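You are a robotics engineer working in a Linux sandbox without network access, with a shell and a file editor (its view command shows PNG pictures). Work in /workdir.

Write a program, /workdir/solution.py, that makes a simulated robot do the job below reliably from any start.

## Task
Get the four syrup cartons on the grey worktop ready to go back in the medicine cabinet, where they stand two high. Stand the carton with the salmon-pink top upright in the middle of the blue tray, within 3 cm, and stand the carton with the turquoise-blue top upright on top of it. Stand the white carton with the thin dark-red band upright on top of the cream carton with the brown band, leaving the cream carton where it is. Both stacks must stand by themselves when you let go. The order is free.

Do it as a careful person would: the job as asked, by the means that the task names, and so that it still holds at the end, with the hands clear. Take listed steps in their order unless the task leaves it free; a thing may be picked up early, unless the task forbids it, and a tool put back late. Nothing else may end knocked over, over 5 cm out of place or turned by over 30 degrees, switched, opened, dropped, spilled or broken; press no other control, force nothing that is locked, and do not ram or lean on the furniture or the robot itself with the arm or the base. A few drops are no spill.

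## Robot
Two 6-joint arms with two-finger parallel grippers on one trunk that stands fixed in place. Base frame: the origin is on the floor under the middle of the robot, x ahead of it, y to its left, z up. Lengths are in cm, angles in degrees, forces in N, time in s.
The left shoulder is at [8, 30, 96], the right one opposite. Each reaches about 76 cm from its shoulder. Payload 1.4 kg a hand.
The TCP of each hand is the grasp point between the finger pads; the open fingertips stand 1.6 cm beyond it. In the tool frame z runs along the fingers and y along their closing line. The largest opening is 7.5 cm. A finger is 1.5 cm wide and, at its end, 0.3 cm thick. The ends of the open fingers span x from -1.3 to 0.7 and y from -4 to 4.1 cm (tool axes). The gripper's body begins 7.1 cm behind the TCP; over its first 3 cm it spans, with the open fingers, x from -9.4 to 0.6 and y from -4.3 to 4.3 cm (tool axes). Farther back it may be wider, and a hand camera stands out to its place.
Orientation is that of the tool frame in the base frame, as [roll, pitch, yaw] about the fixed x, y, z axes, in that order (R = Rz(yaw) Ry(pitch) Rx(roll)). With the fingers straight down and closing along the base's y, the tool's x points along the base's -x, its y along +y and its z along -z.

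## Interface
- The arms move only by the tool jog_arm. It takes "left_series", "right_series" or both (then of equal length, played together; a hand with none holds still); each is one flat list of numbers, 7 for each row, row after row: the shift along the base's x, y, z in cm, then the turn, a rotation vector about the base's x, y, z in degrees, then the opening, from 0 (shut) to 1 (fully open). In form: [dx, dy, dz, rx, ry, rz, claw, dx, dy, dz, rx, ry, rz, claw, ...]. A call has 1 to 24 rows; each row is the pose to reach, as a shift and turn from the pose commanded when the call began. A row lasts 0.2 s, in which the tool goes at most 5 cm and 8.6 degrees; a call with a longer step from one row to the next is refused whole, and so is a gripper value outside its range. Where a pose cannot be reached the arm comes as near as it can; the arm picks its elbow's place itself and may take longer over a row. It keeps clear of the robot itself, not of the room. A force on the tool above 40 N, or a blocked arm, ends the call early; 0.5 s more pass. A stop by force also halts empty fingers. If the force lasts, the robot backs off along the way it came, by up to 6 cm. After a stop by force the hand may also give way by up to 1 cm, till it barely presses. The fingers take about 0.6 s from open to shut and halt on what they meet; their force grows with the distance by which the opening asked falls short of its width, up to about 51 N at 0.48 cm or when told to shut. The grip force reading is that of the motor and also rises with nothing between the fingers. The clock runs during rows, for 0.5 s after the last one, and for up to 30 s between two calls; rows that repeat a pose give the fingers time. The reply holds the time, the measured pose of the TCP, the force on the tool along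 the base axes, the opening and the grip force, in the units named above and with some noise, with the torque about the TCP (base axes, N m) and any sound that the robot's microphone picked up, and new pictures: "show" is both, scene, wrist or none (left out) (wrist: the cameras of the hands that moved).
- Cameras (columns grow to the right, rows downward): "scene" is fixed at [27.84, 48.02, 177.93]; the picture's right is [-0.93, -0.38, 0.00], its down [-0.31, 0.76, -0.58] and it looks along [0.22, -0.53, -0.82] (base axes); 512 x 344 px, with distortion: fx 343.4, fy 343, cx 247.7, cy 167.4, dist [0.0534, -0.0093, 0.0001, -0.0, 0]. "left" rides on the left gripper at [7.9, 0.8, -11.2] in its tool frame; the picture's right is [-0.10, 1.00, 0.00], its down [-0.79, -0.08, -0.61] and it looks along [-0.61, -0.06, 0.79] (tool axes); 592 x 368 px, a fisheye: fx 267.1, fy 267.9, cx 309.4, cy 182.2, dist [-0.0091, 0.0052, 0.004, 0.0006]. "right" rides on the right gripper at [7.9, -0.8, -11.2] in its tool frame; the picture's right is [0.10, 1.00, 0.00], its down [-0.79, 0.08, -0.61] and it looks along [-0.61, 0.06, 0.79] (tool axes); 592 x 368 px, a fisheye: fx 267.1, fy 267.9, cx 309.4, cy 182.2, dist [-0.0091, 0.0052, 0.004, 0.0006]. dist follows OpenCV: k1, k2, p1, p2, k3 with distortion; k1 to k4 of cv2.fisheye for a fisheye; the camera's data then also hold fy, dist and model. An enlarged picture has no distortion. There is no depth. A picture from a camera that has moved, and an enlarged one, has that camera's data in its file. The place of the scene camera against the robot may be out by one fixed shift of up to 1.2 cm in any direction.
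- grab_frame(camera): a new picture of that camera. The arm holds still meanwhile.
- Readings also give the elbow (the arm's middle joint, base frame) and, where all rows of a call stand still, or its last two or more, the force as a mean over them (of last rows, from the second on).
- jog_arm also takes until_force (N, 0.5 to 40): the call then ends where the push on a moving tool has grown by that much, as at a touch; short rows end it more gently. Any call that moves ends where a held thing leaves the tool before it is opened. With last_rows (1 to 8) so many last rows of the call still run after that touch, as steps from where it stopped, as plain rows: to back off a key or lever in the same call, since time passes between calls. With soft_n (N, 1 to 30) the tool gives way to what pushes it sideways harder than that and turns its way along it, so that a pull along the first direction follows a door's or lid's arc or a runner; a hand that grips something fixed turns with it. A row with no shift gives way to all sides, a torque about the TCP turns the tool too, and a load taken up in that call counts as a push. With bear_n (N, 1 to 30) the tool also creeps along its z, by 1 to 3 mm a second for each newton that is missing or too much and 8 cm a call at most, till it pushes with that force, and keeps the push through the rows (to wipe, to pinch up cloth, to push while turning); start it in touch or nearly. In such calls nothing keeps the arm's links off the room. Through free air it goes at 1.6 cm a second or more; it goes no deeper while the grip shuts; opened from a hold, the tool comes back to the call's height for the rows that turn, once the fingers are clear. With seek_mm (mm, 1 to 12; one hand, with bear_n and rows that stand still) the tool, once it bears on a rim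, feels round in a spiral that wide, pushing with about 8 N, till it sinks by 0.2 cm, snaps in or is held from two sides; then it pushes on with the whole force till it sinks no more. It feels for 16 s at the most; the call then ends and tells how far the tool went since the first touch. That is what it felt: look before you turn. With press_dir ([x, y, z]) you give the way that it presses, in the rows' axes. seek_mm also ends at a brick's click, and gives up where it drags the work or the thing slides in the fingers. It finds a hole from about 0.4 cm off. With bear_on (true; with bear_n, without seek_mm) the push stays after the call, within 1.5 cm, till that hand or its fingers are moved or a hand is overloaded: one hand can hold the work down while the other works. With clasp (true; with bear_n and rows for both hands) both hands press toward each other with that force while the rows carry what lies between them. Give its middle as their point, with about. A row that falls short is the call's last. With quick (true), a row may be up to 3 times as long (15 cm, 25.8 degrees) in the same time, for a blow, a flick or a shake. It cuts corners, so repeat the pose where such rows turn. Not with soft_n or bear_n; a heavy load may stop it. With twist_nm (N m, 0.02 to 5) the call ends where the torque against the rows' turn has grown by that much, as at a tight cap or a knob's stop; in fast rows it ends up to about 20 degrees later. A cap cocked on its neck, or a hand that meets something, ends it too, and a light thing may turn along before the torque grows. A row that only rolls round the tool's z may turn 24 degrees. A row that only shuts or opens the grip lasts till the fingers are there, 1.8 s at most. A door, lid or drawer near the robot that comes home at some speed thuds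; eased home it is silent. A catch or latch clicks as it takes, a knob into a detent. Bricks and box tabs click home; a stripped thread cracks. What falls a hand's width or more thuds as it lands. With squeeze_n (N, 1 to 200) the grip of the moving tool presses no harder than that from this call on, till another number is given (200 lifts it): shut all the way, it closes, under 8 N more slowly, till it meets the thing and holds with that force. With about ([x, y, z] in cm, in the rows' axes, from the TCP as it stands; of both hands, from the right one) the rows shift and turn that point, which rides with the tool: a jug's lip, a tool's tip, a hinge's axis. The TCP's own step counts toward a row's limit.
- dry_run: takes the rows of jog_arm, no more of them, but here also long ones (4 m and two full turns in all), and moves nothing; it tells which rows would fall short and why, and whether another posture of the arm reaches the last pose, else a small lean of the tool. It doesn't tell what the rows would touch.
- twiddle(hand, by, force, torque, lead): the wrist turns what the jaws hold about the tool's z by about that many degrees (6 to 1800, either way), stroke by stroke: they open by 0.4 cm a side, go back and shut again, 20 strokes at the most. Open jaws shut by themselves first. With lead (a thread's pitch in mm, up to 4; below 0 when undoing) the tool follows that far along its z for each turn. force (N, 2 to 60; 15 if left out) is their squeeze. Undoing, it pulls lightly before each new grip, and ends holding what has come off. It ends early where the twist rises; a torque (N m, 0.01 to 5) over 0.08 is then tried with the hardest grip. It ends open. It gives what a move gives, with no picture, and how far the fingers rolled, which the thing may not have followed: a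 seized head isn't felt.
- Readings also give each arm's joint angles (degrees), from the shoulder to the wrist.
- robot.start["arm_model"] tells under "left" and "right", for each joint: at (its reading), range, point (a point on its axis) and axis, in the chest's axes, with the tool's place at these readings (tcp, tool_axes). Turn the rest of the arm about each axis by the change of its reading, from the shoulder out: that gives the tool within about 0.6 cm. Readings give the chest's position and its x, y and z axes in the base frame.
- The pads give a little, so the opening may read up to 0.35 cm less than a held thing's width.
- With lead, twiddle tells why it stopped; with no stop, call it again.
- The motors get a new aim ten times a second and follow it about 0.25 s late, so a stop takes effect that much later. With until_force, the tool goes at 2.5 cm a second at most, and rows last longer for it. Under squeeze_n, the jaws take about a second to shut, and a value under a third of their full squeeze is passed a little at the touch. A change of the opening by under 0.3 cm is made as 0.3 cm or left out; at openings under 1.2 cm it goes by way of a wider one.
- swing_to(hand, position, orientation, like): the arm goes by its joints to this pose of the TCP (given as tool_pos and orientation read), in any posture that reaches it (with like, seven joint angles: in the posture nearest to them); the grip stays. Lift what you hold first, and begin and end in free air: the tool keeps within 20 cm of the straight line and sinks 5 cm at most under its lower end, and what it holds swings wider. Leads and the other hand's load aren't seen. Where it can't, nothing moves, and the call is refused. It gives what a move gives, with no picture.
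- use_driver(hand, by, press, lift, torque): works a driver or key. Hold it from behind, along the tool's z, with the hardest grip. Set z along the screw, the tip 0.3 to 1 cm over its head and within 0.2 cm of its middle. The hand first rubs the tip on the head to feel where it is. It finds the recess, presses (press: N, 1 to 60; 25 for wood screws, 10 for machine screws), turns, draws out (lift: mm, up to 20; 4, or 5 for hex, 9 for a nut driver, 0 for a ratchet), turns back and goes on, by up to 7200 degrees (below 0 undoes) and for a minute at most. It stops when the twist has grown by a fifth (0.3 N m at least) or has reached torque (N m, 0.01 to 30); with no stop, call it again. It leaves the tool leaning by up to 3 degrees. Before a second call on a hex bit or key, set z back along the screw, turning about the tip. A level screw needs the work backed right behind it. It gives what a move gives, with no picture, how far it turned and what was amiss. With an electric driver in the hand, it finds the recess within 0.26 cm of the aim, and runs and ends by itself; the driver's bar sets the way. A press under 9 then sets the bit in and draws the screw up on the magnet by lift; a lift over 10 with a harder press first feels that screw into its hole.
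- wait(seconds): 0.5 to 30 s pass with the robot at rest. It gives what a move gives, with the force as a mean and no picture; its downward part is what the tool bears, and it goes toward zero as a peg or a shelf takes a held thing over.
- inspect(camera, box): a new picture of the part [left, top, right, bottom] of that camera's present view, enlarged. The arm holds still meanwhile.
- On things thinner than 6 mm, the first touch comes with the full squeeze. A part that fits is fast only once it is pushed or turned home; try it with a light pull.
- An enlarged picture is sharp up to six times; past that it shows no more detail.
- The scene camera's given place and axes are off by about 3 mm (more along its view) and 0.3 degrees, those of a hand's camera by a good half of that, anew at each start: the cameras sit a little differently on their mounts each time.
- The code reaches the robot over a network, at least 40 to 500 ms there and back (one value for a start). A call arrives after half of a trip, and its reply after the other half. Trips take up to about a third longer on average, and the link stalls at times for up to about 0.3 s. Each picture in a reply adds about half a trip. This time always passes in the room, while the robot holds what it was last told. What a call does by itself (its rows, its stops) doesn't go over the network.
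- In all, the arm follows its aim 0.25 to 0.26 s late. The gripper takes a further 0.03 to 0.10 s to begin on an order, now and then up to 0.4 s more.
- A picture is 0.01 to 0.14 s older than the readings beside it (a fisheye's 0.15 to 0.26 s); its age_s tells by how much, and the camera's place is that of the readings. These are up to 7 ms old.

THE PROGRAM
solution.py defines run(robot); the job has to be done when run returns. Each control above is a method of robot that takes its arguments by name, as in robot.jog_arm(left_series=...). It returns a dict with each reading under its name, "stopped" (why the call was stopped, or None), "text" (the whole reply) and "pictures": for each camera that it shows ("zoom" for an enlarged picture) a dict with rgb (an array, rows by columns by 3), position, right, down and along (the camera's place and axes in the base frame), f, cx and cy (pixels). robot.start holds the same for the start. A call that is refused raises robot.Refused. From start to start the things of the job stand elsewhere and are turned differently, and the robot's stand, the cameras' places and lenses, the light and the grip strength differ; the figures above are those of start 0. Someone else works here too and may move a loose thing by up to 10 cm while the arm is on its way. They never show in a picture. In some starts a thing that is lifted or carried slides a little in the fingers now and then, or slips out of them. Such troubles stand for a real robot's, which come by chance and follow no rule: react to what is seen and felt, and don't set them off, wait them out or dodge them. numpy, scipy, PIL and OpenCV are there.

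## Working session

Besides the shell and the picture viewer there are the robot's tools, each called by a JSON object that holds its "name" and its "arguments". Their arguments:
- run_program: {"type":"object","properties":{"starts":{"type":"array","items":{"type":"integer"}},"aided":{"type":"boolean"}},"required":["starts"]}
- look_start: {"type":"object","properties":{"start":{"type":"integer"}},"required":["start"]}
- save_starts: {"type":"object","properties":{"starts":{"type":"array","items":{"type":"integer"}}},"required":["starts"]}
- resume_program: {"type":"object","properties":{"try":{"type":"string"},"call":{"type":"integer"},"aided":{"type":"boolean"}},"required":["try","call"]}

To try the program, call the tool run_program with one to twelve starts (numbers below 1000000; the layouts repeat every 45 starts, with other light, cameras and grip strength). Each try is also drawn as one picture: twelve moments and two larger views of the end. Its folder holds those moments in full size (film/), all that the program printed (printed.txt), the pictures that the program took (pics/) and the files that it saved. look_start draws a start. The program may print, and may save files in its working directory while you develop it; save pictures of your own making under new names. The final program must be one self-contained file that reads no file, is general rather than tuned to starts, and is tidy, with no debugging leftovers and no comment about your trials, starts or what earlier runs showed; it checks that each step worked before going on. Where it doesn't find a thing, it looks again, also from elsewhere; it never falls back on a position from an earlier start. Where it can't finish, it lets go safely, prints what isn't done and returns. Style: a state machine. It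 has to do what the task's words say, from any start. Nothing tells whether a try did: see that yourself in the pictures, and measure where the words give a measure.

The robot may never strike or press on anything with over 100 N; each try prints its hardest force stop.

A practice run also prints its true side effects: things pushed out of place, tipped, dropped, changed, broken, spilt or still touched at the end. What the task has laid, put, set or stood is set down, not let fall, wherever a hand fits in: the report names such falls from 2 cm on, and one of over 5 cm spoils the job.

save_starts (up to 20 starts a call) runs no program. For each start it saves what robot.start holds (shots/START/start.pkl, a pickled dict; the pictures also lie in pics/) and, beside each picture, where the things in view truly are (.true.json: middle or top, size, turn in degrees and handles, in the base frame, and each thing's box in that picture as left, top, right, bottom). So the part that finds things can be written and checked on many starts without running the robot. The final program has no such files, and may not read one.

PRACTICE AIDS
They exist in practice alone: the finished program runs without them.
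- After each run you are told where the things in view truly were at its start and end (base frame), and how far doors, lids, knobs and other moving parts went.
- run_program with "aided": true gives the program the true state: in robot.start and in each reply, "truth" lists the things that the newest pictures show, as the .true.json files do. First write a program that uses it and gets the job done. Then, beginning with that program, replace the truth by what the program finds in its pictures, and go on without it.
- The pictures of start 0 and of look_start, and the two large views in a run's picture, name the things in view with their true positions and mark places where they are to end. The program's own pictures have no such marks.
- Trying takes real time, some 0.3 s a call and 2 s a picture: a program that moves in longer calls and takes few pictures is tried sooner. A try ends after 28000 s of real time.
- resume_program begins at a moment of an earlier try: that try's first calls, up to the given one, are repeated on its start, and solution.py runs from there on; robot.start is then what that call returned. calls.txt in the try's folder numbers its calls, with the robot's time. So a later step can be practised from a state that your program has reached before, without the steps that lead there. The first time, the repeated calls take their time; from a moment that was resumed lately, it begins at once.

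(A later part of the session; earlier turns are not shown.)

```bash
cd /workdir; mkdir -p dev view; cat > dev/common.py <<'E'
import pickle, json, numpy as np, cv2
def load(s):
    d=pickle.load(open(f'/workdir/shots/{s}/start.pkl','rb'))
    T={}
    for c in ('left','right','scene'):
        for t in json.load(open(f'/workdir/shots/{s}/pics/000_{c}.true.json'))['things']:
            T[t['name']]=t
    return d,T
def save(n,im): cv2.imwrite(f'/workdir/view/{n}.png',np.ascontiguousarray(im[...,::-1]))
E
cd dev; python3 -c "
from common import *
for s in range(60):
    d,T=load(s)
    p=d['pictures']['scene']
    print(s,'cam',p['position'],p['along'],p['f'],p['rgb'].shape, d['left_tool_pos'],d['right_tool_pos'])
    print('    ',' | '.join(f\"{k.split()[0][:5]} {v.get('centre',v.get('top'))} {v.get('size')} {v.get('yaw')}\" for k,v in sorted(T.items()) if 'drawer' not in k))
"
python3 -c "
from common import *
for k in range(3):
    ims=[load(s)[0]['pictures']['scene']['rgb'] for s in range(k*12,k*12+12)]
    ims=[cv2.putText(cv2.resize(i,(512,344)),str(k*12+j),(5,20),0,0.7,(255,0,0),2) for j,i in enumerate(ims)]
    save(f'sheet{k}',np.vstack([np.hstack(ims[r*3:r*3+3]) for r in range(4)]))
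"
```

```text
0 cam [ 27.84  48.02 177.93] [ 0.2179 -0.5338 -0.817 ] 343.4 (344, 512, 3) [39.72, 30.01, 88.66] [39.81, -29.99, 88.55]
     aller [59.7, 12.5, 92.3] [4.6, 4.6, 10.7] -118.0 | blue [81.3, -9.5, 87.3] [17.0, 28.0] -91.0 | cough [49.5, -1.4, 92.3] [4.7, 4.7, 10.7] 161.0 | multi [65.0, -26.6, 92.5] [4.5, 4.5, 11.0] 149.0 | vitam [55.6, -17.0, 92.7] [4.4, 4.4, 11.4] -153.0
1 cam [  87.06 -112.27  170.52] [-0.2097  0.8057 -0.554 ] 466.4 (344, 512, 3) [39.47, 29.98, 89.18] [39.88, -30.03, 88.55]
     aller [53.8, 16.1, 92.3] [4.6, 4.6, 10.7] -104.0 | blue [82.8, -17.7, 89.5] [19.0, 30.0, 5.0] 171.0 | cough [59.2, -3.6, 92.3] [4.7, 4.7, 10.7] 62.0 | multi [64.7, -36.3, 92.5] [4.5, 4.5, 11.0] -48.0 | vitam [57.3, -12.4, 92.7] [4.4, 4.4, 11.4] 67.0
2 cam [ 22.84  48.03 169.91] [ 0.2927 -0.5438 -0.7865] 347.3 (344, 512, 3) [39.68, 29.83, 88.59] [39.8, -30.01, 88.53]
     aller [55.0, 13.0, 92.3] [4.6, 4.6, 10.7] -69.0 | blue [76.9, 2.3, 87.3] [17.0, 28.0] 21.0 | cough [56.9, 5.6, 92.3] [4.7, 4.7, 10.7] -79.0 | multi [65.7, -21.8, 92.5] [4.5, 4.5, 11.0] -180.0 | vitam [54.4, -8.5, 92.7] [4.4, 4.4, 11.4] -132.0
3 cam [ 53.36 -69.33 158.64] [-0.1309  0.7814 -0.6102] 448.6 (344, 512, 3) [39.62, 29.92, 88.59] [30.69, -30.04, 88.46]
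     aller [39.1, 8.1, 92.3] [4.6, 4.6, 10.7] -88.0 | blue [66.3, 10.2, 89.5] [19.0, 30.0, 5.0] -40.0 | cough [45.7, 4.3, 92.3] [4.7, 4.7, 10.7] 1.0 | multi [46.5, -23.8, 92.5] [4.5, 4.5, 11.0] 173.0 | vitam [38.4, -14.6, 92.7] [4.4, 4.4, 11.4] 92.0
4 cam [ 18.37  54.72 160.9 ] [ 0.3226 -0.6433 -0.6944] 333.2 (344, 512, 3) [39.7, 29.99, 88.6] [39.78, -29.94, 88.44]
     aller [53.3, 9.6, 92.3] [4.6, 4.6, 10.7] 150.0 | blue [77.6, -2.0, 87.3] [17.0, 28.0] 101.0 | cough [53.9, -0.2, 92.3] [4.7, 4.7, 10.7] -1.0 | multi [56.8, -30.3, 92.5] [4.5, 4.5, 11.0] -76.0 | vitam [50.7, -9.7, 92.7] [4.4, 4.4, 11.4] -164.0
5 cam [ 62.05 -62.75 180.19] [-0.0815  0.5699 -0.8177] 414.9 (344, 512, 3) [39.76, 30.18, 88.53] [30.63, -30.05, 88.45]
     aller [66.1, 9.5, 92.3] [4.6, 4.6, 10.7] 138.0 | blue [79.6, -13.5, 87.3] [17.0, 28.0] -153.0 | cough [50.3, 0.7, 92.3] [4.7, 4.7, 10.7] -18.0 | multi [54.8, -34.1, 92.5] [4.5, 4.5, 11.0] 129.0 | vitam [51.7, -23.4, 92.7] [4.4, 4.4, 11.4] 73.0
6 cam [ 77.77  53.69 176.11] [-0.2926 -0.5937 -0.7496] 466.4 (344, 512, 3) [39.69, 30.05, 88.88] [30.66, -30.0, 88.45]
     aller [44.2, 11.5, 92.3] [4.6, 4.6, 10.7] 88.0 | blue [76.3, -5.2, 87.3] [17.0, 28.0] 12.0 | cough [47.2, 0.4, 92.3] [4.7, 4.7, 10.7] 136.0 | multi [50.4, -23.3, 92.5] [4.5, 4.5, 11.0] -7.0 | vitam [57.5, -4.4, 92.7] [4.4, 4.4, 11.4] -89.0
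7 cam [ 23.2  -62.02 171.01] [ 0.3364  0.5968 -0.7285] 466.4 (344, 512, 3) [39.86, 30.31, 88.56] [30.64, -30.19, 88.46]
     aller [55.6, 19.8, 92.3] [4.6, 4.6, 10.7] -104.0 | blue [75.3, -12.1, 87.3] [17.0, 28.0] -169.0 | cough [53.2, -1.3, 92.3] [4.7, 4.7, 10.7] 172.0 | multi [45.0, -30.0, 92.5] [4.5, 4.5, 11.0] 128.0 | vitam [51.3, -20.1, 92.7] [4.4, 4.4, 11.4] -38.0
8 cam [ 64.39 -83.44 161.34] [-0.1375  0.7323 -0.667 ] 384.7 (344, 512, 3) [39.84, 29.77, 88.56] [30.64, -29.83, 88.46]
     aller [64.4, 1.5, 92.3] [4.6, 4.6, 10.7] -170.0 | blue [69.7, -22.4, 89.5] [19.0, 30.0, 5.0] 152.0 | cough [46.0, -10.9, 92.3] [4.7, 4.7, 10.7] 50.0 | multi [50.4, -26.4, 92.5] [4.5, 4.5, 11.0] -3.0 | vitam [46.9, -19.9, 92.7] [4.4, 4.4, 11.4] 71.0
9 cam [ 10.12 -64.92 158.92] [ 0.4289  0.6345 -0.643 ] 377.4 (344, 512, 3) [39.75, 29.89, 88.63] [30.83, -30.04, 88.5]
     aller [51.1, 13.4, 92.3] [4.6, 4.6, 10.7] 119.0 | blue [80.0, -10.4, 87.3] [17.0, 28.0] -169.0 | cough [62.7, -7.6, 92.3] [4.7, 4.7, 10.7] -90.0 | multi [57.4, -27.5, 92.5] [4.5, 4.5, 11.0] -178.0 | vitam [44.4, -3.6, 92.7] [4.4, 4.4, 11.4] -179.0
10 cam [ 76.11  51.57 172.03] [-0.3712 -0.5876 -0.719 ] 430.4 (344, 512, 3) [39.65, 29.88, 88.5] [30.71, -30.01, 88.48]
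     aller [49.2, 12.1, 92.3] [4.6, 4.6, 10.7] 29.0 | blue [66.9, -0.4, 89.5] [19.0, 30.0, 5.0] 15.0 | cough [45.8, 3.4, 92.3] [4.7, 4.7, 10.7] 68.0 | multi [45.9, -25.9, 92.5] [4.5, 4.5, 11.0] -20.0 | vitam [46.7, -16.5, 92.7] [4.4, 4.4, 11.4] -40.0
11 cam [ 82.6   94.95 176.56] [-0.2139 -0.7888 -0.5763] 466.4 (344, 512, 3) [39.83, 29.98, 88.64] [39.97, -30.12, 88.53]
     aller [60.7, 21.0, 92.3] [4.6, 4.6, 10.7] 54.0 | blue [78.7, 6.4, 87.3] [17.0, 28.0] 171.0 | cough [49.1, -6.9, 92.3] [4.7, 4.7, 10.7] -113.0 | multi [53.1, -32.2, 92.5] [4.5, 4.5, 11.0] 24.0 | vitam [52.8, -21.9, 92.7] [4.4, 4.4, 11.4] -138.0
12 cam [  9.96 -61.27 203.83] [ 0.3028  0.4776 -0.8248] 466.4 (344, 512, 3) [39.79, 29.94, 88.55] [39.77, -30.24, 88.43]
     aller [54.3, 12.5, 92.3] [4.6, 4.6, 10.7] 15.0 | blue [79.6, 6.1, 87.3] [17.0, 28.0] -180.0 | cough [44.4, 1.1, 92.3] [4.7, 4.7, 10.7] 90.0 | multi [50.6, -12.7, 92.5] [4.5, 4.5, 11.0] -89.0 | vitam [52.6, 2.4, 92.7] [4.4, 4.4, 11.4] 30.0
13 cam [  8.53  55.19 161.05] [ 0.4051 -0.6415 -0.6515] 344.9 (344, 512, 3) [39.66, 30.06, 88.48] [30.62, -29.76, 88.43]
     aller [68.0, 18.8, 92.3] [4.6, 4.6, 10.7] -18.0 | blue [73.2, -7.5, 87.3] [17.0, 28.0] -179.0 | cough [58.4, 2.7, 92.3] [4.7, 4.7, 10.7] -15.0 | multi [47.2, -25.1, 92.5] [4.5, 4.5, 11.0] -67.0 | vitam [52.5, -17.4, 92.7] [4.4, 4.4, 11.4] -99.0
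14 cam [ 82.9   64.47 163.66] [-0.3416 -0.7589 -0.5543] 466.4 (344, 512, 3) [39.83, 29.73, 88.54] [30.63, -30.0, 88.44]
     aller [52.2, 12.9, 92.3] [4.6, 4.6, 10.7] -43.0 | blue [71.0, -15.1, 89.5] [19.0, 30.0, 5.0] 17.0 | cough [49.5, -13.4, 92.3] [4.7, 4.7, 10.7] -25.0 | multi [44.4, -27.0, 92.5] [4.5, 4.5, 11.0] 178.0 | vitam [52.8, -31.9, 92.7] [4.4, 4.4, 11.4] -140.0
15 cam [ 13.16 -45.93 174.74] [ 0.3889  0.4145 -0.8228] 390.0 (344, 512, 3) [39.33, 30.07, 88.96] [30.49, -30.3, 88.42]
     aller [61.8, 15.3, 92.3] [4.6, 4.6, 10.7] 29.0 | blue [81.1, -9.0, 87.3] [17.0, 28.0] -59.0 | cough [49.2, 1.1, 92.3] [4.7, 4.7, 10.7] -36.0 | multi [51.3, -33.2, 92.5] [4.5, 4.5, 11.0] 172.0 | vitam [48.9, -13.5, 92.7] [4.4, 4.4, 11.4] 84.0
16 cam [ 58.72 -71.5  158.84] [-0.1144  0.7685 -0.6295] 414.2 (344, 512, 3) [39.82, 29.92, 88.54] [30.63, -30.25, 88.43]
     aller [49.8, 15.0, 92.3] [4.6, 4.6, 10.7] 105.0 | blue [71.4, -8.0, 87.3] [17.0, 28.0] 180.0 | cough [45.2, 1.4, 92.3] [4.7, 4.7, 10.7] 32.0 | multi [47.8, -14.3, 92.5] [4.5, 4.5, 11.0] -15.0 | vitam [47.5, -6.4, 92.7] [4.4, 4.4, 11.4] -86.0
17 cam [ 71.43 -69.95 163.02] [-0.1693  0.7284 -0.6639] 388.4 (344, 512, 3) [40.08, 29.94, 89.77] [39.78, -30.29, 88.45]
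     aller [48.7, 19.5, 92.3] [4.6, 4.6, 10.7] -87.0 | blue [75.0, -6.4, 89.5] [19.0, 30.0, 5.0] 31.0 | cough [50.5, 6.3, 92.3] [4.7, 4.7, 10.7] -3.0 | multi [54.2, -25.1, 92.5] [4.5, 4.5, 11.0] 21.0 | vitam [51.9, -3.2, 92.7] [4.4, 4.4, 11.4] 14.0
18 cam [ 28.56  48.38 178.03] [ 0.1883 -0.5504 -0.8134] 333.5 (344, 512, 3) [39.72, 29.81, 88.51] [30.62, -30.24, 88.43]
     aller [51.6, -1.8, 92.3] [4.6, 4.6, 10.7] 16.0 | blue [80.4, -10.0, 87.3] [17.0, 28.0] 180.0 | cough [62.8, 2.3, 92.3] [4.7, 4.7, 10.7] -139.0 | multi [75.2, -29.8, 92.5] [4.5, 4.5, 11.0] 87.0 | vitam [49.3, -18.0, 92.7] [4.4, 4.4, 11.4] 126.0
19 cam [ 62.24 104.16 172.63] [-0.0908 -0.851  -0.5172] 466.4 (344, 512, 3) [39.96, 30.02, 88.53] [30.52, -30.02, 88.44]
     aller [52.8, 12.2, 92.3] [4.6, 4.6, 10.7] 60.0 | blue [74.2, -0.7, 87.3] [17.0, 28.0] -148.0 | cough [44.5, -2.4, 92.3] [4.7, 4.7, 10.7] -94.0 | multi [50.6, -29.0, 92.5] [4.5, 4.5, 11.0] 43.0 | vitam [45.0, -17.8, 92.7] [4.4, 4.4, 11.4] -147.0
20 cam [ 24.29  78.91 203.34] [ 0.1346 -0.6076 -0.7828] 466.4 (344, 512, 3) [39.89, 29.97, 88.69] [39.91, -30.01, 88.58]
     aller [62.8, 11.6, 92.3] [4.6, 4.6, 10.7] -101.0 | blue [71.3, -12.5, 89.5] [19.0, 30.0, 5.0] 176.0 | cough [53.6, -10.3, 92.3] [4.7, 4.7, 10.7] -2.0 | multi [55.1, -17.2, 92.5] [4.5, 4.5, 11.0] -109.0 | vitam [44.9, -13.2, 92.7] [4.4, 4.4, 11.4] -146.0
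21 cam [ 60.34 -57.08 177.42] [-0.0597  0.5376 -0.8411] 455.3 (344, 512, 3) [39.75, 29.87, 88.55] [39.74, -30.34, 88.43]
     aller [61.2, 18.3, 92.3] [4.6, 4.6, 10.7] 161.0 | blue [77.1, -12.6, 89.5] [19.0, 30.0, 5.0] 91.0 | cough [52.1, -3.5, 92.3] [4.7, 4.7, 10.7] -148.0 | multi [60.7, -30.8, 92.5] [4.5, 4.5, 11.0] -54.0 | vitam [53.3, -12.3, 92.7] [4.4, 4.4, 11.4] 9.0
22 cam [ 28.08 -44.54 181.2 ] [ 0.238   0.4378 -0.867 ] 466.4 (344, 512, 3) [39.75, 29.95, 88.58] [30.76, -30.1, 88.49]
     aller [56.7, 10.9, 92.3] [4.6, 4.6, 10.7] -126.0 | blue [76.4, -8.3, 87.3] [17.0, 28.0] 3.0 | cough [48.2, -2.6, 92.3] [4.7, 4.7, 10.7] -31.0 | multi [53.9, -26.1, 92.5] [4.5, 4.5, 11.0] -61.0 | vitam [57.9, -7.7, 92.7] [4.4, 4.4, 11.4] 43.0
23 cam [ 72.55  62.2  177.16] [-0.1602 -0.728  -0.6666] 466.4 (344, 512, 3) [39.87, 30.11, 88.65] [39.8, -30.05, 88.52]
     aller [53.9, 9.7, 92.3] [4.6, 4.6, 10.7] 172.0 | blue [80.0, -27.6, 89.5] [19.0, 30.0, 5.0] -166.0 | cough [62.9, -14.1, 92.3] [4.7, 4.7, 10.7] 165.0 | multi [59.7, -36.4, 92.5] [4.5, 4.5, 11.0] -65.0 | vitam [52.1, -26.0, 92.7] [4.4, 4.4, 11.4] 175.0
24 cam [ 73.26 -54.98 175.56] [-0.2766  0.5281 -0.8028] 444.8 (344, 512, 3) [39.35, 29.72, 88.83] [30.65, -30.09, 88.44]
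     aller [53.0, 15.4, 92.3] [4.6, 4.6, 10.7] -4.0 | blue [72.4, 0.5, 89.5] [19.0, 30.0, 5.0] 170.0 | cough [56.7, -3.7, 92.3] [4.7, 4.7, 10.7] -84.0 | multi [51.1, -26.1, 92.5] [4.5, 4.5, 11.0] -20.0 | vitam [67.0, -21.0, 92.7] [4.4, 4.4, 11.4] -151.0
25 cam [ 49.12  52.51 181.06] [-0.0095 -0.6082 -0.7938] 431.6 (344, 512, 3) [39.71, 29.88, 88.53] [30.59, -29.95, 88.44]
     aller [68.3, 19.5, 92.3] [4.6, 4.6, 10.7] -165.0 | blue [77.2, -3.8, 87.3] [17.0, 28.0] -173.0 | cough [53.3, -10.5, 92.3] [4.7, 4.7, 10.7] 35.0 | multi [63.5, -25.6, 92.5] [4.5, 4.5, 11.0] 76.0 | vitam [43.6, -17.5, 92.7] [4.4, 4.4, 11.4] 166.0
26 cam [ 50.32 -63.91 169.92] [ 0.0039  0.623  -0.7822] 449.9 (344, 512, 3) [39.82, 30.29, 88.65] [39.49, -30.03, 88.55]
     aller [44.4, 6.5, 92.3] [4.6, 4.6, 10.7] 126.0 | blue [73.7, 0.5, 87.3] [17.0, 28.0] 32.0 | cough [48.4, -7.0, 92.3] [4.7, 4.7, 10.7] 90.0 | multi [52.6, -32.8, 92.5] [4.5, 4.5, 11.0] 108.0 | vitam [48.9, -17.1, 92.7] [4.4, 4.4, 11.4] 150.0
27 cam [ 59.35  54.65 168.95] [-0.1858 -0.6342 -0.7505] 410.5 (344, 512, 3) [39.75, 30.28, 88.62] [39.89, -29.99, 88.58]
     aller [46.0, 17.4, 92.3] [4.6, 4.6, 10.7] -134.0 | blue [65.5, 5.1, 89.5] [19.0, 30.0, 5.0] 173.0 | cough [44.5, 4.5, 92.3] [4.7, 4.7, 10.7] -92.0 | multi [45.4, -20.1, 92.5] [4.5, 4.5, 11.0] -143.0 | vitam [46.1, -8.0, 92.7] [4.4, 4.4, 11.4] 152.0
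28 cam [ 51.44  59.65 181.47] [-0.0183 -0.6156 -0.7879] 466.4 (344, 512, 3) [30.49, 29.99, 88.49] [39.7, -29.72, 88.49]
     aller [47.2, 21.9, 92.3] [4.6, 4.6, 10.7] 119.0 | blue [79.1, -7.7, 87.3] [17.0, 28.0] -150.0 | cough [44.4, -8.0, 92.3] [4.7, 4.7, 10.7] -136.0 | multi [51.9, -15.9, 92.5] [4.5, 4.5, 11.0] -7.0 | vitam [54.7, -7.3, 92.7] [4.4, 4.4, 11.4] 57.0
29 cam [ 35.94  75.47 156.22] [ 0.0781 -0.8969 -0.4354] 466.4 (344, 512, 3) [39.3, 29.82, 88.88] [29.31, -37.64, 88.46]
     aller [41.6, -7.1, 92.3] [4.6, 4.6, 10.7] 69.0 | blue [70.8, -22.9, 89.5] [19.0, 30.0, 5.0] 91.0 | cough [47.3, -19.6, 92.3] [4.7, 4.7, 10.7] -91.0 | multi [42.4, -32.3, 92.5] [4.5, 4.5, 11.0] -42.0 | vitam [39.8, -18.2, 92.7] [4.4, 4.4, 11.4] 104.0
30 cam [ 38.04 -50.3  179.61] [ 0.1461  0.5957 -0.7898] 466.4 (344, 512, 3) [39.76, 30.05, 88.48] [39.89, -30.05, 88.42]
     aller [52.9, 19.7, 92.3] [4.6, 4.6, 10.7] 155.0 | blue [79.9, 6.2, 87.3] [17.0, 28.0] 154.0 | cough [44.7, 12.8, 92.3] [4.7, 4.7, 10.7] -33.0 | multi [53.1, -13.9, 92.5] [4.5, 4.5, 11.0] 37.0 | vitam [50.7, -2.3, 92.7] [4.4, 4.4, 11.4] -5.0
31 cam [ 55.06  69.7  155.18] [-0.0589 -0.8675 -0.494 ] 444.6 (344, 512, 3) [39.62, 29.96, 88.57] [30.8, -30.28, 88.48]
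     aller [45.3, -2.7, 92.3] [4.6, 4.6, 10.7] 19.0 | blue [77.3, -7.5, 87.3] [17.0, 28.0] -69.0 | cough [41.4, -11.1, 92.3] [4.7, 4.7, 10.7] -25.0 | multi [62.2, -45.9, 92.5] [4.5, 4.5, 11.0] -84.0 | vitam [57.8, -35.6, 92.7] [4.4, 4.4, 11.4] -158.0
32 cam [ 82.53 -81.27 200.5 ] [-0.2878  0.587  -0.7567] 466.4 (344, 512, 3) [39.66, 29.9, 88.73] [38.06, -40.97, 88.61]
     aller [41.6, 17.0, 92.3] [4.6, 4.6, 10.7] 79.0 | blue [67.1, -7.1, 89.5] [19.0, 30.0, 5.0] 130.0 | cough [40.2, 10.6, 92.3] [4.7, 4.7, 10.7] -179.0 | multi [40.2, -26.5, 92.5] [4.5, 4.5, 11.0] -159.0 | vitam [42.2, -9.4, 92.7] [4.4, 4.4, 11.4] 178.0
33 cam [ 79.53 -63.92 175.76] [-0.2482  0.5657 -0.7864] 363.2 (344, 512, 3) [39.92, 30.05, 88.53] [39.73, -30.32, 88.42]
     aller [49.5, 15.6, 92.3] [4.6, 4.6, 10.7] 69.0 | blue [81.1, -11.5, 87.3] [17.0, 28.0] 163.0 | cough [45.2, -1.2, 92.3] [4.7, 4.7, 10.7] -116.0 | multi [56.0, -17.9, 92.5] [4.5, 4.5, 11.0] 24.0 | vitam [55.1, -1.4, 92.7] [4.4, 4.4, 11.4] -47.0
34 cam [ 25.37 -68.67 167.41] [ 0.3406  0.612  -0.7137] 386.9 (344, 512, 3) [39.83, 30.31, 88.56] [30.8, -29.81, 88.52]
     aller [52.3, -8.2, 92.3] [4.6, 4.6, 10.7] -177.0 | blue [79.2, -23.7, 87.3] [17.0, 28.0] 92.0 | cough [62.7, -3.8, 92.3] [4.7, 4.7, 10.7] 52.0 | multi [59.6, -33.7, 92.5] [4.5, 4.5, 11.0] -28.0 | vitam [50.0, -21.5, 92.7] [4.4, 4.4, 11.4] -162.0
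35 cam [ 72.18  64.45 163.58] [-0.1814 -0.7677 -0.6146] 440.7 (344, 512, 3) [39.81, 29.73, 88.64] [39.83, -29.73, 88.52]
     aller [55.2, 17.9, 92.3] [4.6, 4.6, 10.7] -73.0 | blue [77.6, -10.9, 89.5] [19.0, 30.0, 5.0] -4.0 | cough [56.2, -11.2, 92.3] [4.7, 4.7, 10.7] -160.0 | multi [53.3, -31.3, 92.5] [4.5, 4.5, 11.0] 42.0 | vitam [55.6, -18.1, 92.7] [4.4, 4.4, 11.4] 92.0
36 cam [ 30.71 -61.11 168.05] [ 0.2331  0.6104 -0.757 ] 462.4 (344, 512, 3) [39.82, 29.74, 88.57] [30.71, -30.19, 88.47]
     aller [47.4, 1.5, 92.3] [4.6, 4.6, 10.7] 164.0 | blue [72.3, -8.1, 87.3] [17.0, 28.0] 172.0 | cough [53.8, -7.8, 92.3] [4.7, 4.7, 10.7] 13.0 | multi [51.8, -32.2, 92.5] [4.5, 4.5, 11.0] -146.0 | vitam [50.5, -16.7, 92.7] [4.4, 4.4, 11.4] 1.0
37 cam [ 85.07  77.81 206.21] [-0.2462 -0.6128 -0.7509] 466.4 (344, 512, 3) [39.36, 29.73, 89.12] [30.57, -30.03, 88.45]
     aller [64.7, 17.7, 92.3] [4.6, 4.6, 10.7] -110.0 | blue [78.5, -8.6, 87.3] [17.0, 28.0] 148.0 | cough [44.9, 9.5, 92.3] [4.7, 4.7, 10.7] 74.0 | multi [47.7, -29.3, 92.5] [4.5, 4.5, 11.0] 158.0 | vitam [44.0, -8.7, 92.7] [4.4, 4.4, 11.4] 126.0
38 cam [ 40.97 -54.27 174.91] [ 0.0601  0.5829 -0.8103] 466.4 (344, 512, 3) [39.77, 29.88, 88.57] [30.71, -30.24, 88.45]
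     aller [53.3, 11.0, 92.3] [4.6, 4.6, 10.7] 108.0 | blue [70.8, 0.5, 89.5] [19.0, 30.0, 5.0] -176.0 | cough [46.9, -4.4, 92.3] [4.7, 4.7, 10.7] 30.0 | multi [44.6, -19.2, 92.5] [4.5, 4.5, 11.0] -26.0 | vitam [55.8, -11.9, 92.7] [4.4, 4.4, 11.4] -39.0
39 cam [ 61.13 -59.28 175.33] [-0.1352  0.5863 -0.7987] 466.4 (344, 512, 3) [39.91, 30.04, 88.66] [39.82, -29.89, 88.58]
     aller [63.0, 17.2, 92.3] [4.6, 4.6, 10.7] -174.0 | blue [75.5, -3.6, 89.5] [19.0, 30.0, 5.0] 165.0 | cough [44.0, -4.4, 92.3] [4.7, 4.7, 10.7] 81.0 | multi [56.9, -27.0, 92.5] [4.5, 4.5, 11.0] -17.0 | vitam [48.7, -19.8, 92.7] [4.4, 4.4, 11.4] -172.0
40 cam [ 76.36  58.13 178.55] [-0.2365 -0.7251 -0.6468] 466.4 (344, 512, 3) [30.32, 30.02, 103.27] [23.66, -46.22, 103.42]
     aller [49.8, 1.0, 92.3] [4.6, 4.6, 10.7] 8.0 | blue [69.5, -33.6, 87.3] [17.0, 28.0] -45.0 | cough [39.0, -31.1, 92.3] [4.7, 4.7, 10.7] 43.0 | multi [35.2, -49.2, 92.5] [4.5, 4.5, 11.0] -166.0 | vitam [45.4, -20.9, 92.7] [4.4, 4.4, 11.4] 119.0
41 cam [ 22.95  55.99 173.15] [ 0.2306 -0.6285 -0.7429] 328.3 (344, 512, 3) [39.64, 30.27, 88.52] [30.66, -30.18, 88.45]
     aller [47.7, 12.1, 92.3] [4.6, 4.6, 10.7] -48.0 | blue [79.7, -8.7, 87.3] [17.0, 28.0] -45.0 | cough [46.7, -6.1, 92.3] [4.7, 4.7, 10.7] -14.0 | multi [45.2, -31.1, 92.5] [4.5, 4.5, 11.0] -152.0 | vitam [52.2, -24.7, 92.7] [4.4, 4.4, 11.4] -71.0
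42 cam [ 63.8  -80.64 152.79] [-0.1473  0.8302 -0.5377] 440.3 (344, 512, 3) [39.79, 30.32, 88.53] [30.67, -30.05, 88.45]
     aller [45.5, 15.7, 92.3] [4.6, 4.6, 10.7] 173.0 | blue [76.5, -8.3, 87.3] [17.0, 28.0] -99.0 | cough [48.8, -3.8, 92.3] [4.7, 4.7, 10.7] -137.0 | multi [54.3, -27.4, 92.5] [4.5, 4.5, 11.0] 29.0 | vitam [39.5, -16.2, 92.7] [4.4, 4.4, 11.4] -130.0
43 cam [ 30.53  54.13 175.82] [ 0.1851 -0.5922 -0.7842] 344.1 (344, 512, 3) [39.81, 29.94, 88.51] [30.68, -29.83, 88.46]
     aller [53.9, 12.6, 92.3] [4.6, 4.6, 10.7] -151.0 | blue [78.1, -2.7, 87.3] [17.0, 28.0] 66.0 | cough [49.0, -6.3, 92.3] [4.7, 4.7, 10.7] 139.0 | multi [48.4, -25.9, 92.5] [4.5, 4.5, 11.0] -161.0 | vitam [53.8, -18.6, 92.7] [4.4, 4.4, 11.4] 48.0
44 cam [ 22.81  54.77 170.25] [ 0.2232 -0.6233 -0.7494] 347.0 (344, 512, 3) [39.62, 29.72, 88.81] [30.45, -30.03, 88.43]
     aller [56.3, 12.7, 92.3] [4.6, 4.6, 10.7] -93.0 | blue [75.4, -7.5, 87.3] [17.0, 28.0] -90.0 | cough [45.9, -1.2, 92.3] [4.7, 4.7, 10.7] 38.0 | multi [45.0, -22.9, 92.5] [4.5, 4.5, 11.0] 177.0 | vitam [47.8, -16.0, 92.7] [4.4, 4.4, 11.4] -159.0
45 cam [ 42.49  60.53 173.45] [ 0.0973 -0.7202 -0.6869] 466.4 (344, 512, 3) [39.71, 30.11, 88.53] [39.78, -29.79, 88.42]
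     aller [59.7, 12.5, 92.3] [4.6, 4.6, 10.7] -118.0 | blue [81.3, -9.5, 87.3] [17.0, 28.0] -91.0 | cough [49.5, -1.4, 92.3] [4.7, 4.7, 10.7] 161.0 | multi [65.0, -26.6, 92.5] [4.5, 4.5, 11.0] 149.0 | vitam [55.6, -17.0, 92.7] [4.4, 4.4, 11.4] -153.0
46 cam [ 12.21 -59.01 211.18] [ 0.3456  0.3631 -0.8653] 466.4 (344, 512, 3) [39.43, 29.9, 89.22] [39.86, -30.03, 88.53]
     aller [53.8, 16.1, 92.3] [4.6, 4.6, 10.7] -104.0 | blue [82.8, -17.7, 89.5] [19.0, 30.0, 5.0] 171.0 | cough [59.2, -3.6, 92.3] [4.7, 4.7, 10.7] 62.0 | multi [64.7, -36.3, 92.5] [4.5, 4.5, 11.0] -48.0 | vitam [57.3, -12.4, 92.7] [4.4, 4.4, 11.4] 67.0
47 cam [ 74.66 -66.01 161.92] [-0.2167  0.7271 -0.6514] 426.8 (344, 512, 3) [39.69, 29.75, 88.61] [39.78, -30.0, 88.53]
     aller [55.0, 13.0, 92.3] [4.6, 4.6, 10.7] -69.0 | blue [76.9, 2.3, 87.3] [17.0, 28.0] 21.0 | cough [56.9, 5.6, 92.3] [4.7, 4.7, 10.7] -79.0 | multi [65.7, -21.8, 92.5] [4.5, 4.5, 11.0] -180.0 | vitam [54.4, -8.5, 92.7] [4.4, 4.4, 11.4] -132.0
48 cam [ 37.67 -48.57 178.79] [ 0.027   0.5281 -0.8488] 466.4 (344, 512, 3) [39.64, 29.92, 88.61] [30.68, -30.08, 88.46]
     aller [39.1, 8.1, 92.3] [4.6, 4.6, 10.7] -88.0 | blue [66.3, 10.2, 89.5] [19.0, 30.0, 5.0] -40.0 | cough [45.7, 4.3, 92.3] [4.7, 4.7, 10.7] 1.0 | multi [46.5, -23.8, 92.5] [4.5, 4.5, 11.0] 173.0 | vitam [38.4, -14.6, 92.7] [4.4, 4.4, 11.4] 92.0
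49 cam [ 12.25  63.9  200.55] [ 0.2867 -0.5248 -0.8015] 466.4 (344, 512, 3) [39.75, 30.04, 88.58] [39.79, -30.08, 88.44]
     aller [53.3, 9.6, 92.3] [4.6, 4.6, 10.7] 150.0 | blue [77.6, -2.0, 87.3] [17.0, 28.0] 101.0 | cough [53.9, -0.2, 92.3] [4.7, 4.7, 10.7] -1.0 | multi [56.8, -30.3, 92.5] [4.5, 4.5, 11.0] -76.0 | vitam [50.7, -9.7, 92.7] [4.4, 4.4, 11.4] -164.0
50 cam [ 28.33 -75.72 157.61] [ 0.3175  0.7424 -0.59  ] 436.8 (344, 512, 3) [39.71, 29.79, 88.56] [30.61, -29.83, 88.44]
     aller [66.1, 9.5, 92.3] [4.6, 4.6, 10.7] 138.0 | blue [79.6, -13.5, 87.3] [17.0, 28.0] -153.0 | cough [50.3, 0.7, 92.3] [4.7, 4.7, 10.7] -18.0 | multi [54.8, -34.1, 92.5] [4.5, 4.5, 11.0] 129.0 | vitam [51.7, -23.4, 92.7] [4.4, 4.4, 11.4] 73.0
51 cam [ 57.9  -77.82 151.62] [-0.0336  0.8485 -0.5281] 446.3 (344, 512, 3) [39.7, 29.75, 88.41] [30.64, -29.81, 88.41]
     aller [44.2, 11.5, 92.3] [4.6, 4.6, 10.7] 88.0 | blue [76.3, -5.2, 87.3] [17.0, 28.0] 12.0 | cough [47.2, 0.4, 92.3] [4.7, 4.7, 10.7] 136.0 | multi [50.4, -23.3, 92.5] [4.5, 4.5, 11.0] -7.0 | vitam [57.5, -4.4, 92.7] [4.4, 4.4, 11.4] -89.0
52 cam [ 30.16  59.86 173.19] [ 0.1479 -0.6511 -0.7445] 346.1 (344, 512, 3) [39.81, 30.06, 88.52] [30.65, -29.8, 88.43]
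     aller [55.6, 19.8, 92.3] [4.6, 4.6, 10.7] -104.0 | blue [75.3, -12.1, 87.3] [17.0, 28.0] -169.0 | cough [53.2, -1.3, 92.3] [4.7, 4.7, 10.7] 172.0 | multi [45.0, -30.0, 92.5] [4.5, 4.5, 11.0] 128.0 | vitam [51.3, -20.1, 92.7] [4.4, 4.4, 11.4] -38.0
53 cam [ 31.99  47.67 186.46] [ 0.097  -0.5118 -0.8536] 368.4 (344, 512, 3) [39.89, 29.93, 88.57] [30.63, -30.22, 88.45]
     aller [64.4, 1.5, 92.3] [4.6, 4.6, 10.7] -170.0 | blue [69.7, -22.4, 89.5] [19.0, 30.0, 5.0] 152.0 | cough [46.0, -10.9, 92.3] [4.7, 4.7, 10.7] 50.0 | multi [50.4, -26.4, 92.5] [4.5, 4.5, 11.0] -3.0 | vitam [46.9, -19.9, 92.7] [4.4, 4.4, 11.4] 71.0
54 cam [ 14.89  47.9  178.59] [ 0.2941 -0.5259 -0.7981] 380.6 (344, 512, 3) [39.76, 29.98, 88.61] [30.82, -30.05, 88.51]
     aller [51.1, 13.4, 92.3] [4.6, 4.6, 10.7] 119.0 | blue [80.0, -10.4, 87.3] [17.0, 28.0] -169.0 | cough [62.7, -7.6, 92.3] [4.7, 4.7, 10.7] -90.0 | multi [57.4, -27.5, 92.5] [4.5, 4.5, 11.0] -178.0 | vitam [44.4, -3.6, 92.7] [4.4, 4.4, 11.4] -179.0
55 cam [ 64.41 -66.47 161.03] [-0.2249  0.7213 -0.6551] 415.3 (344, 512, 3) [39.67, 30.17, 88.56] [30.7, -30.06, 88.47]
     aller [49.2, 12.1, 92.3] [4.6, 4.6, 10.7] 29.0 | blue [66.9, -0.4, 89.5] [19.0, 30.0, 5.0] 15.0 | cough [45.8, 3.4, 92.3] [4.7, 4.7, 10.7] 68.0 | multi [45.9, -25.9, 92.5] [4.5, 4.5, 11.0] -20.0 | vitam [46.7, -16.5, 92.7] [4.4, 4.4, 11.4] -40.0
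56 cam [ 83.04  47.2  175.04] [-0.3006 -0.5596 -0.7723] 363.1 (344, 512, 3) [39.84, 30.19, 88.67] [39.96, -29.96, 88.56]
     aller [60.7, 21.0, 92.3] [4.6, 4.6, 10.7] 54.0 | blue [78.7, 6.4, 87.3] [17.0, 28.0] 171.0 | cough [49.1, -6.9, 92.3] [4.7, 4.7, 10.7] -113.0 | multi [53.1, -32.2, 92.5] [4.5, 4.5, 11.0] 24.0 | vitam [52.8, -21.9, 92.7] [4.4, 4.4, 11.4] -138.0
57 cam [  6.18 -55.36 205.62] [ 0.3089  0.4522 -0.8367] 466.4 (344, 512, 3) [39.78, 29.95, 88.56] [39.76, -30.25, 88.44]
     aller [54.3, 12.5, 92.3] [4.6, 4.6, 10.7] 15.0 | blue [79.6, 6.1, 87.3] [17.0, 28.0] -180.0 | cough [44.4, 1.1, 92.3] [4.7, 4.7, 10.7] 90.0 | multi [50.6, -12.7, 92.5] [4.5, 4.5, 11.0] -89.0 | vitam [52.6, 2.4, 92.7] [4.4, 4.4, 11.4] 30.0
58 cam [ 30.88  50.44 177.05] [ 0.1888 -0.633  -0.7508] 466.4 (344, 512, 3) [39.68, 30.19, 88.49] [30.58, -30.26, 88.44]
     aller [68.0, 18.8, 92.3] [4.6, 4.6, 10.7] -18.0 | blue [73.2, -7.5, 87.3] [17.0, 28.0] -179.0 | cough [58.4, 2.7, 92.3] [4.7, 4.7, 10.7] -15.0 | multi [47.2, -25.1, 92.5] [4.5, 4.5, 11.0] -67.0 | vitam [52.5, -17.4, 92.7] [4.4, 4.4, 11.4] -99.0
59 cam [ 71.14 -55.48 181.91] [-0.2512  0.4199 -0.8721] 371.3 (344, 512, 3) [39.8, 29.93, 88.48] [30.66, -30.02, 88.47]
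     aller [52.2, 12.9, 92.3] [4.6, 4.6, 10.7] -43.0 | blue [71.0, -15.1, 89.5] [19.0, 30.0, 5.0] 17.0 | cough [49.5, -13.4, 92.3] [4.7, 4.7, 10.7] -25.0 | multi [44.4, -27.0, 92.5] [4.5, 4.5, 11.0] 178.0 | vitam [52.8, -31.9, 92.7] [4.4, 4.4, 11.4] -140.0
```

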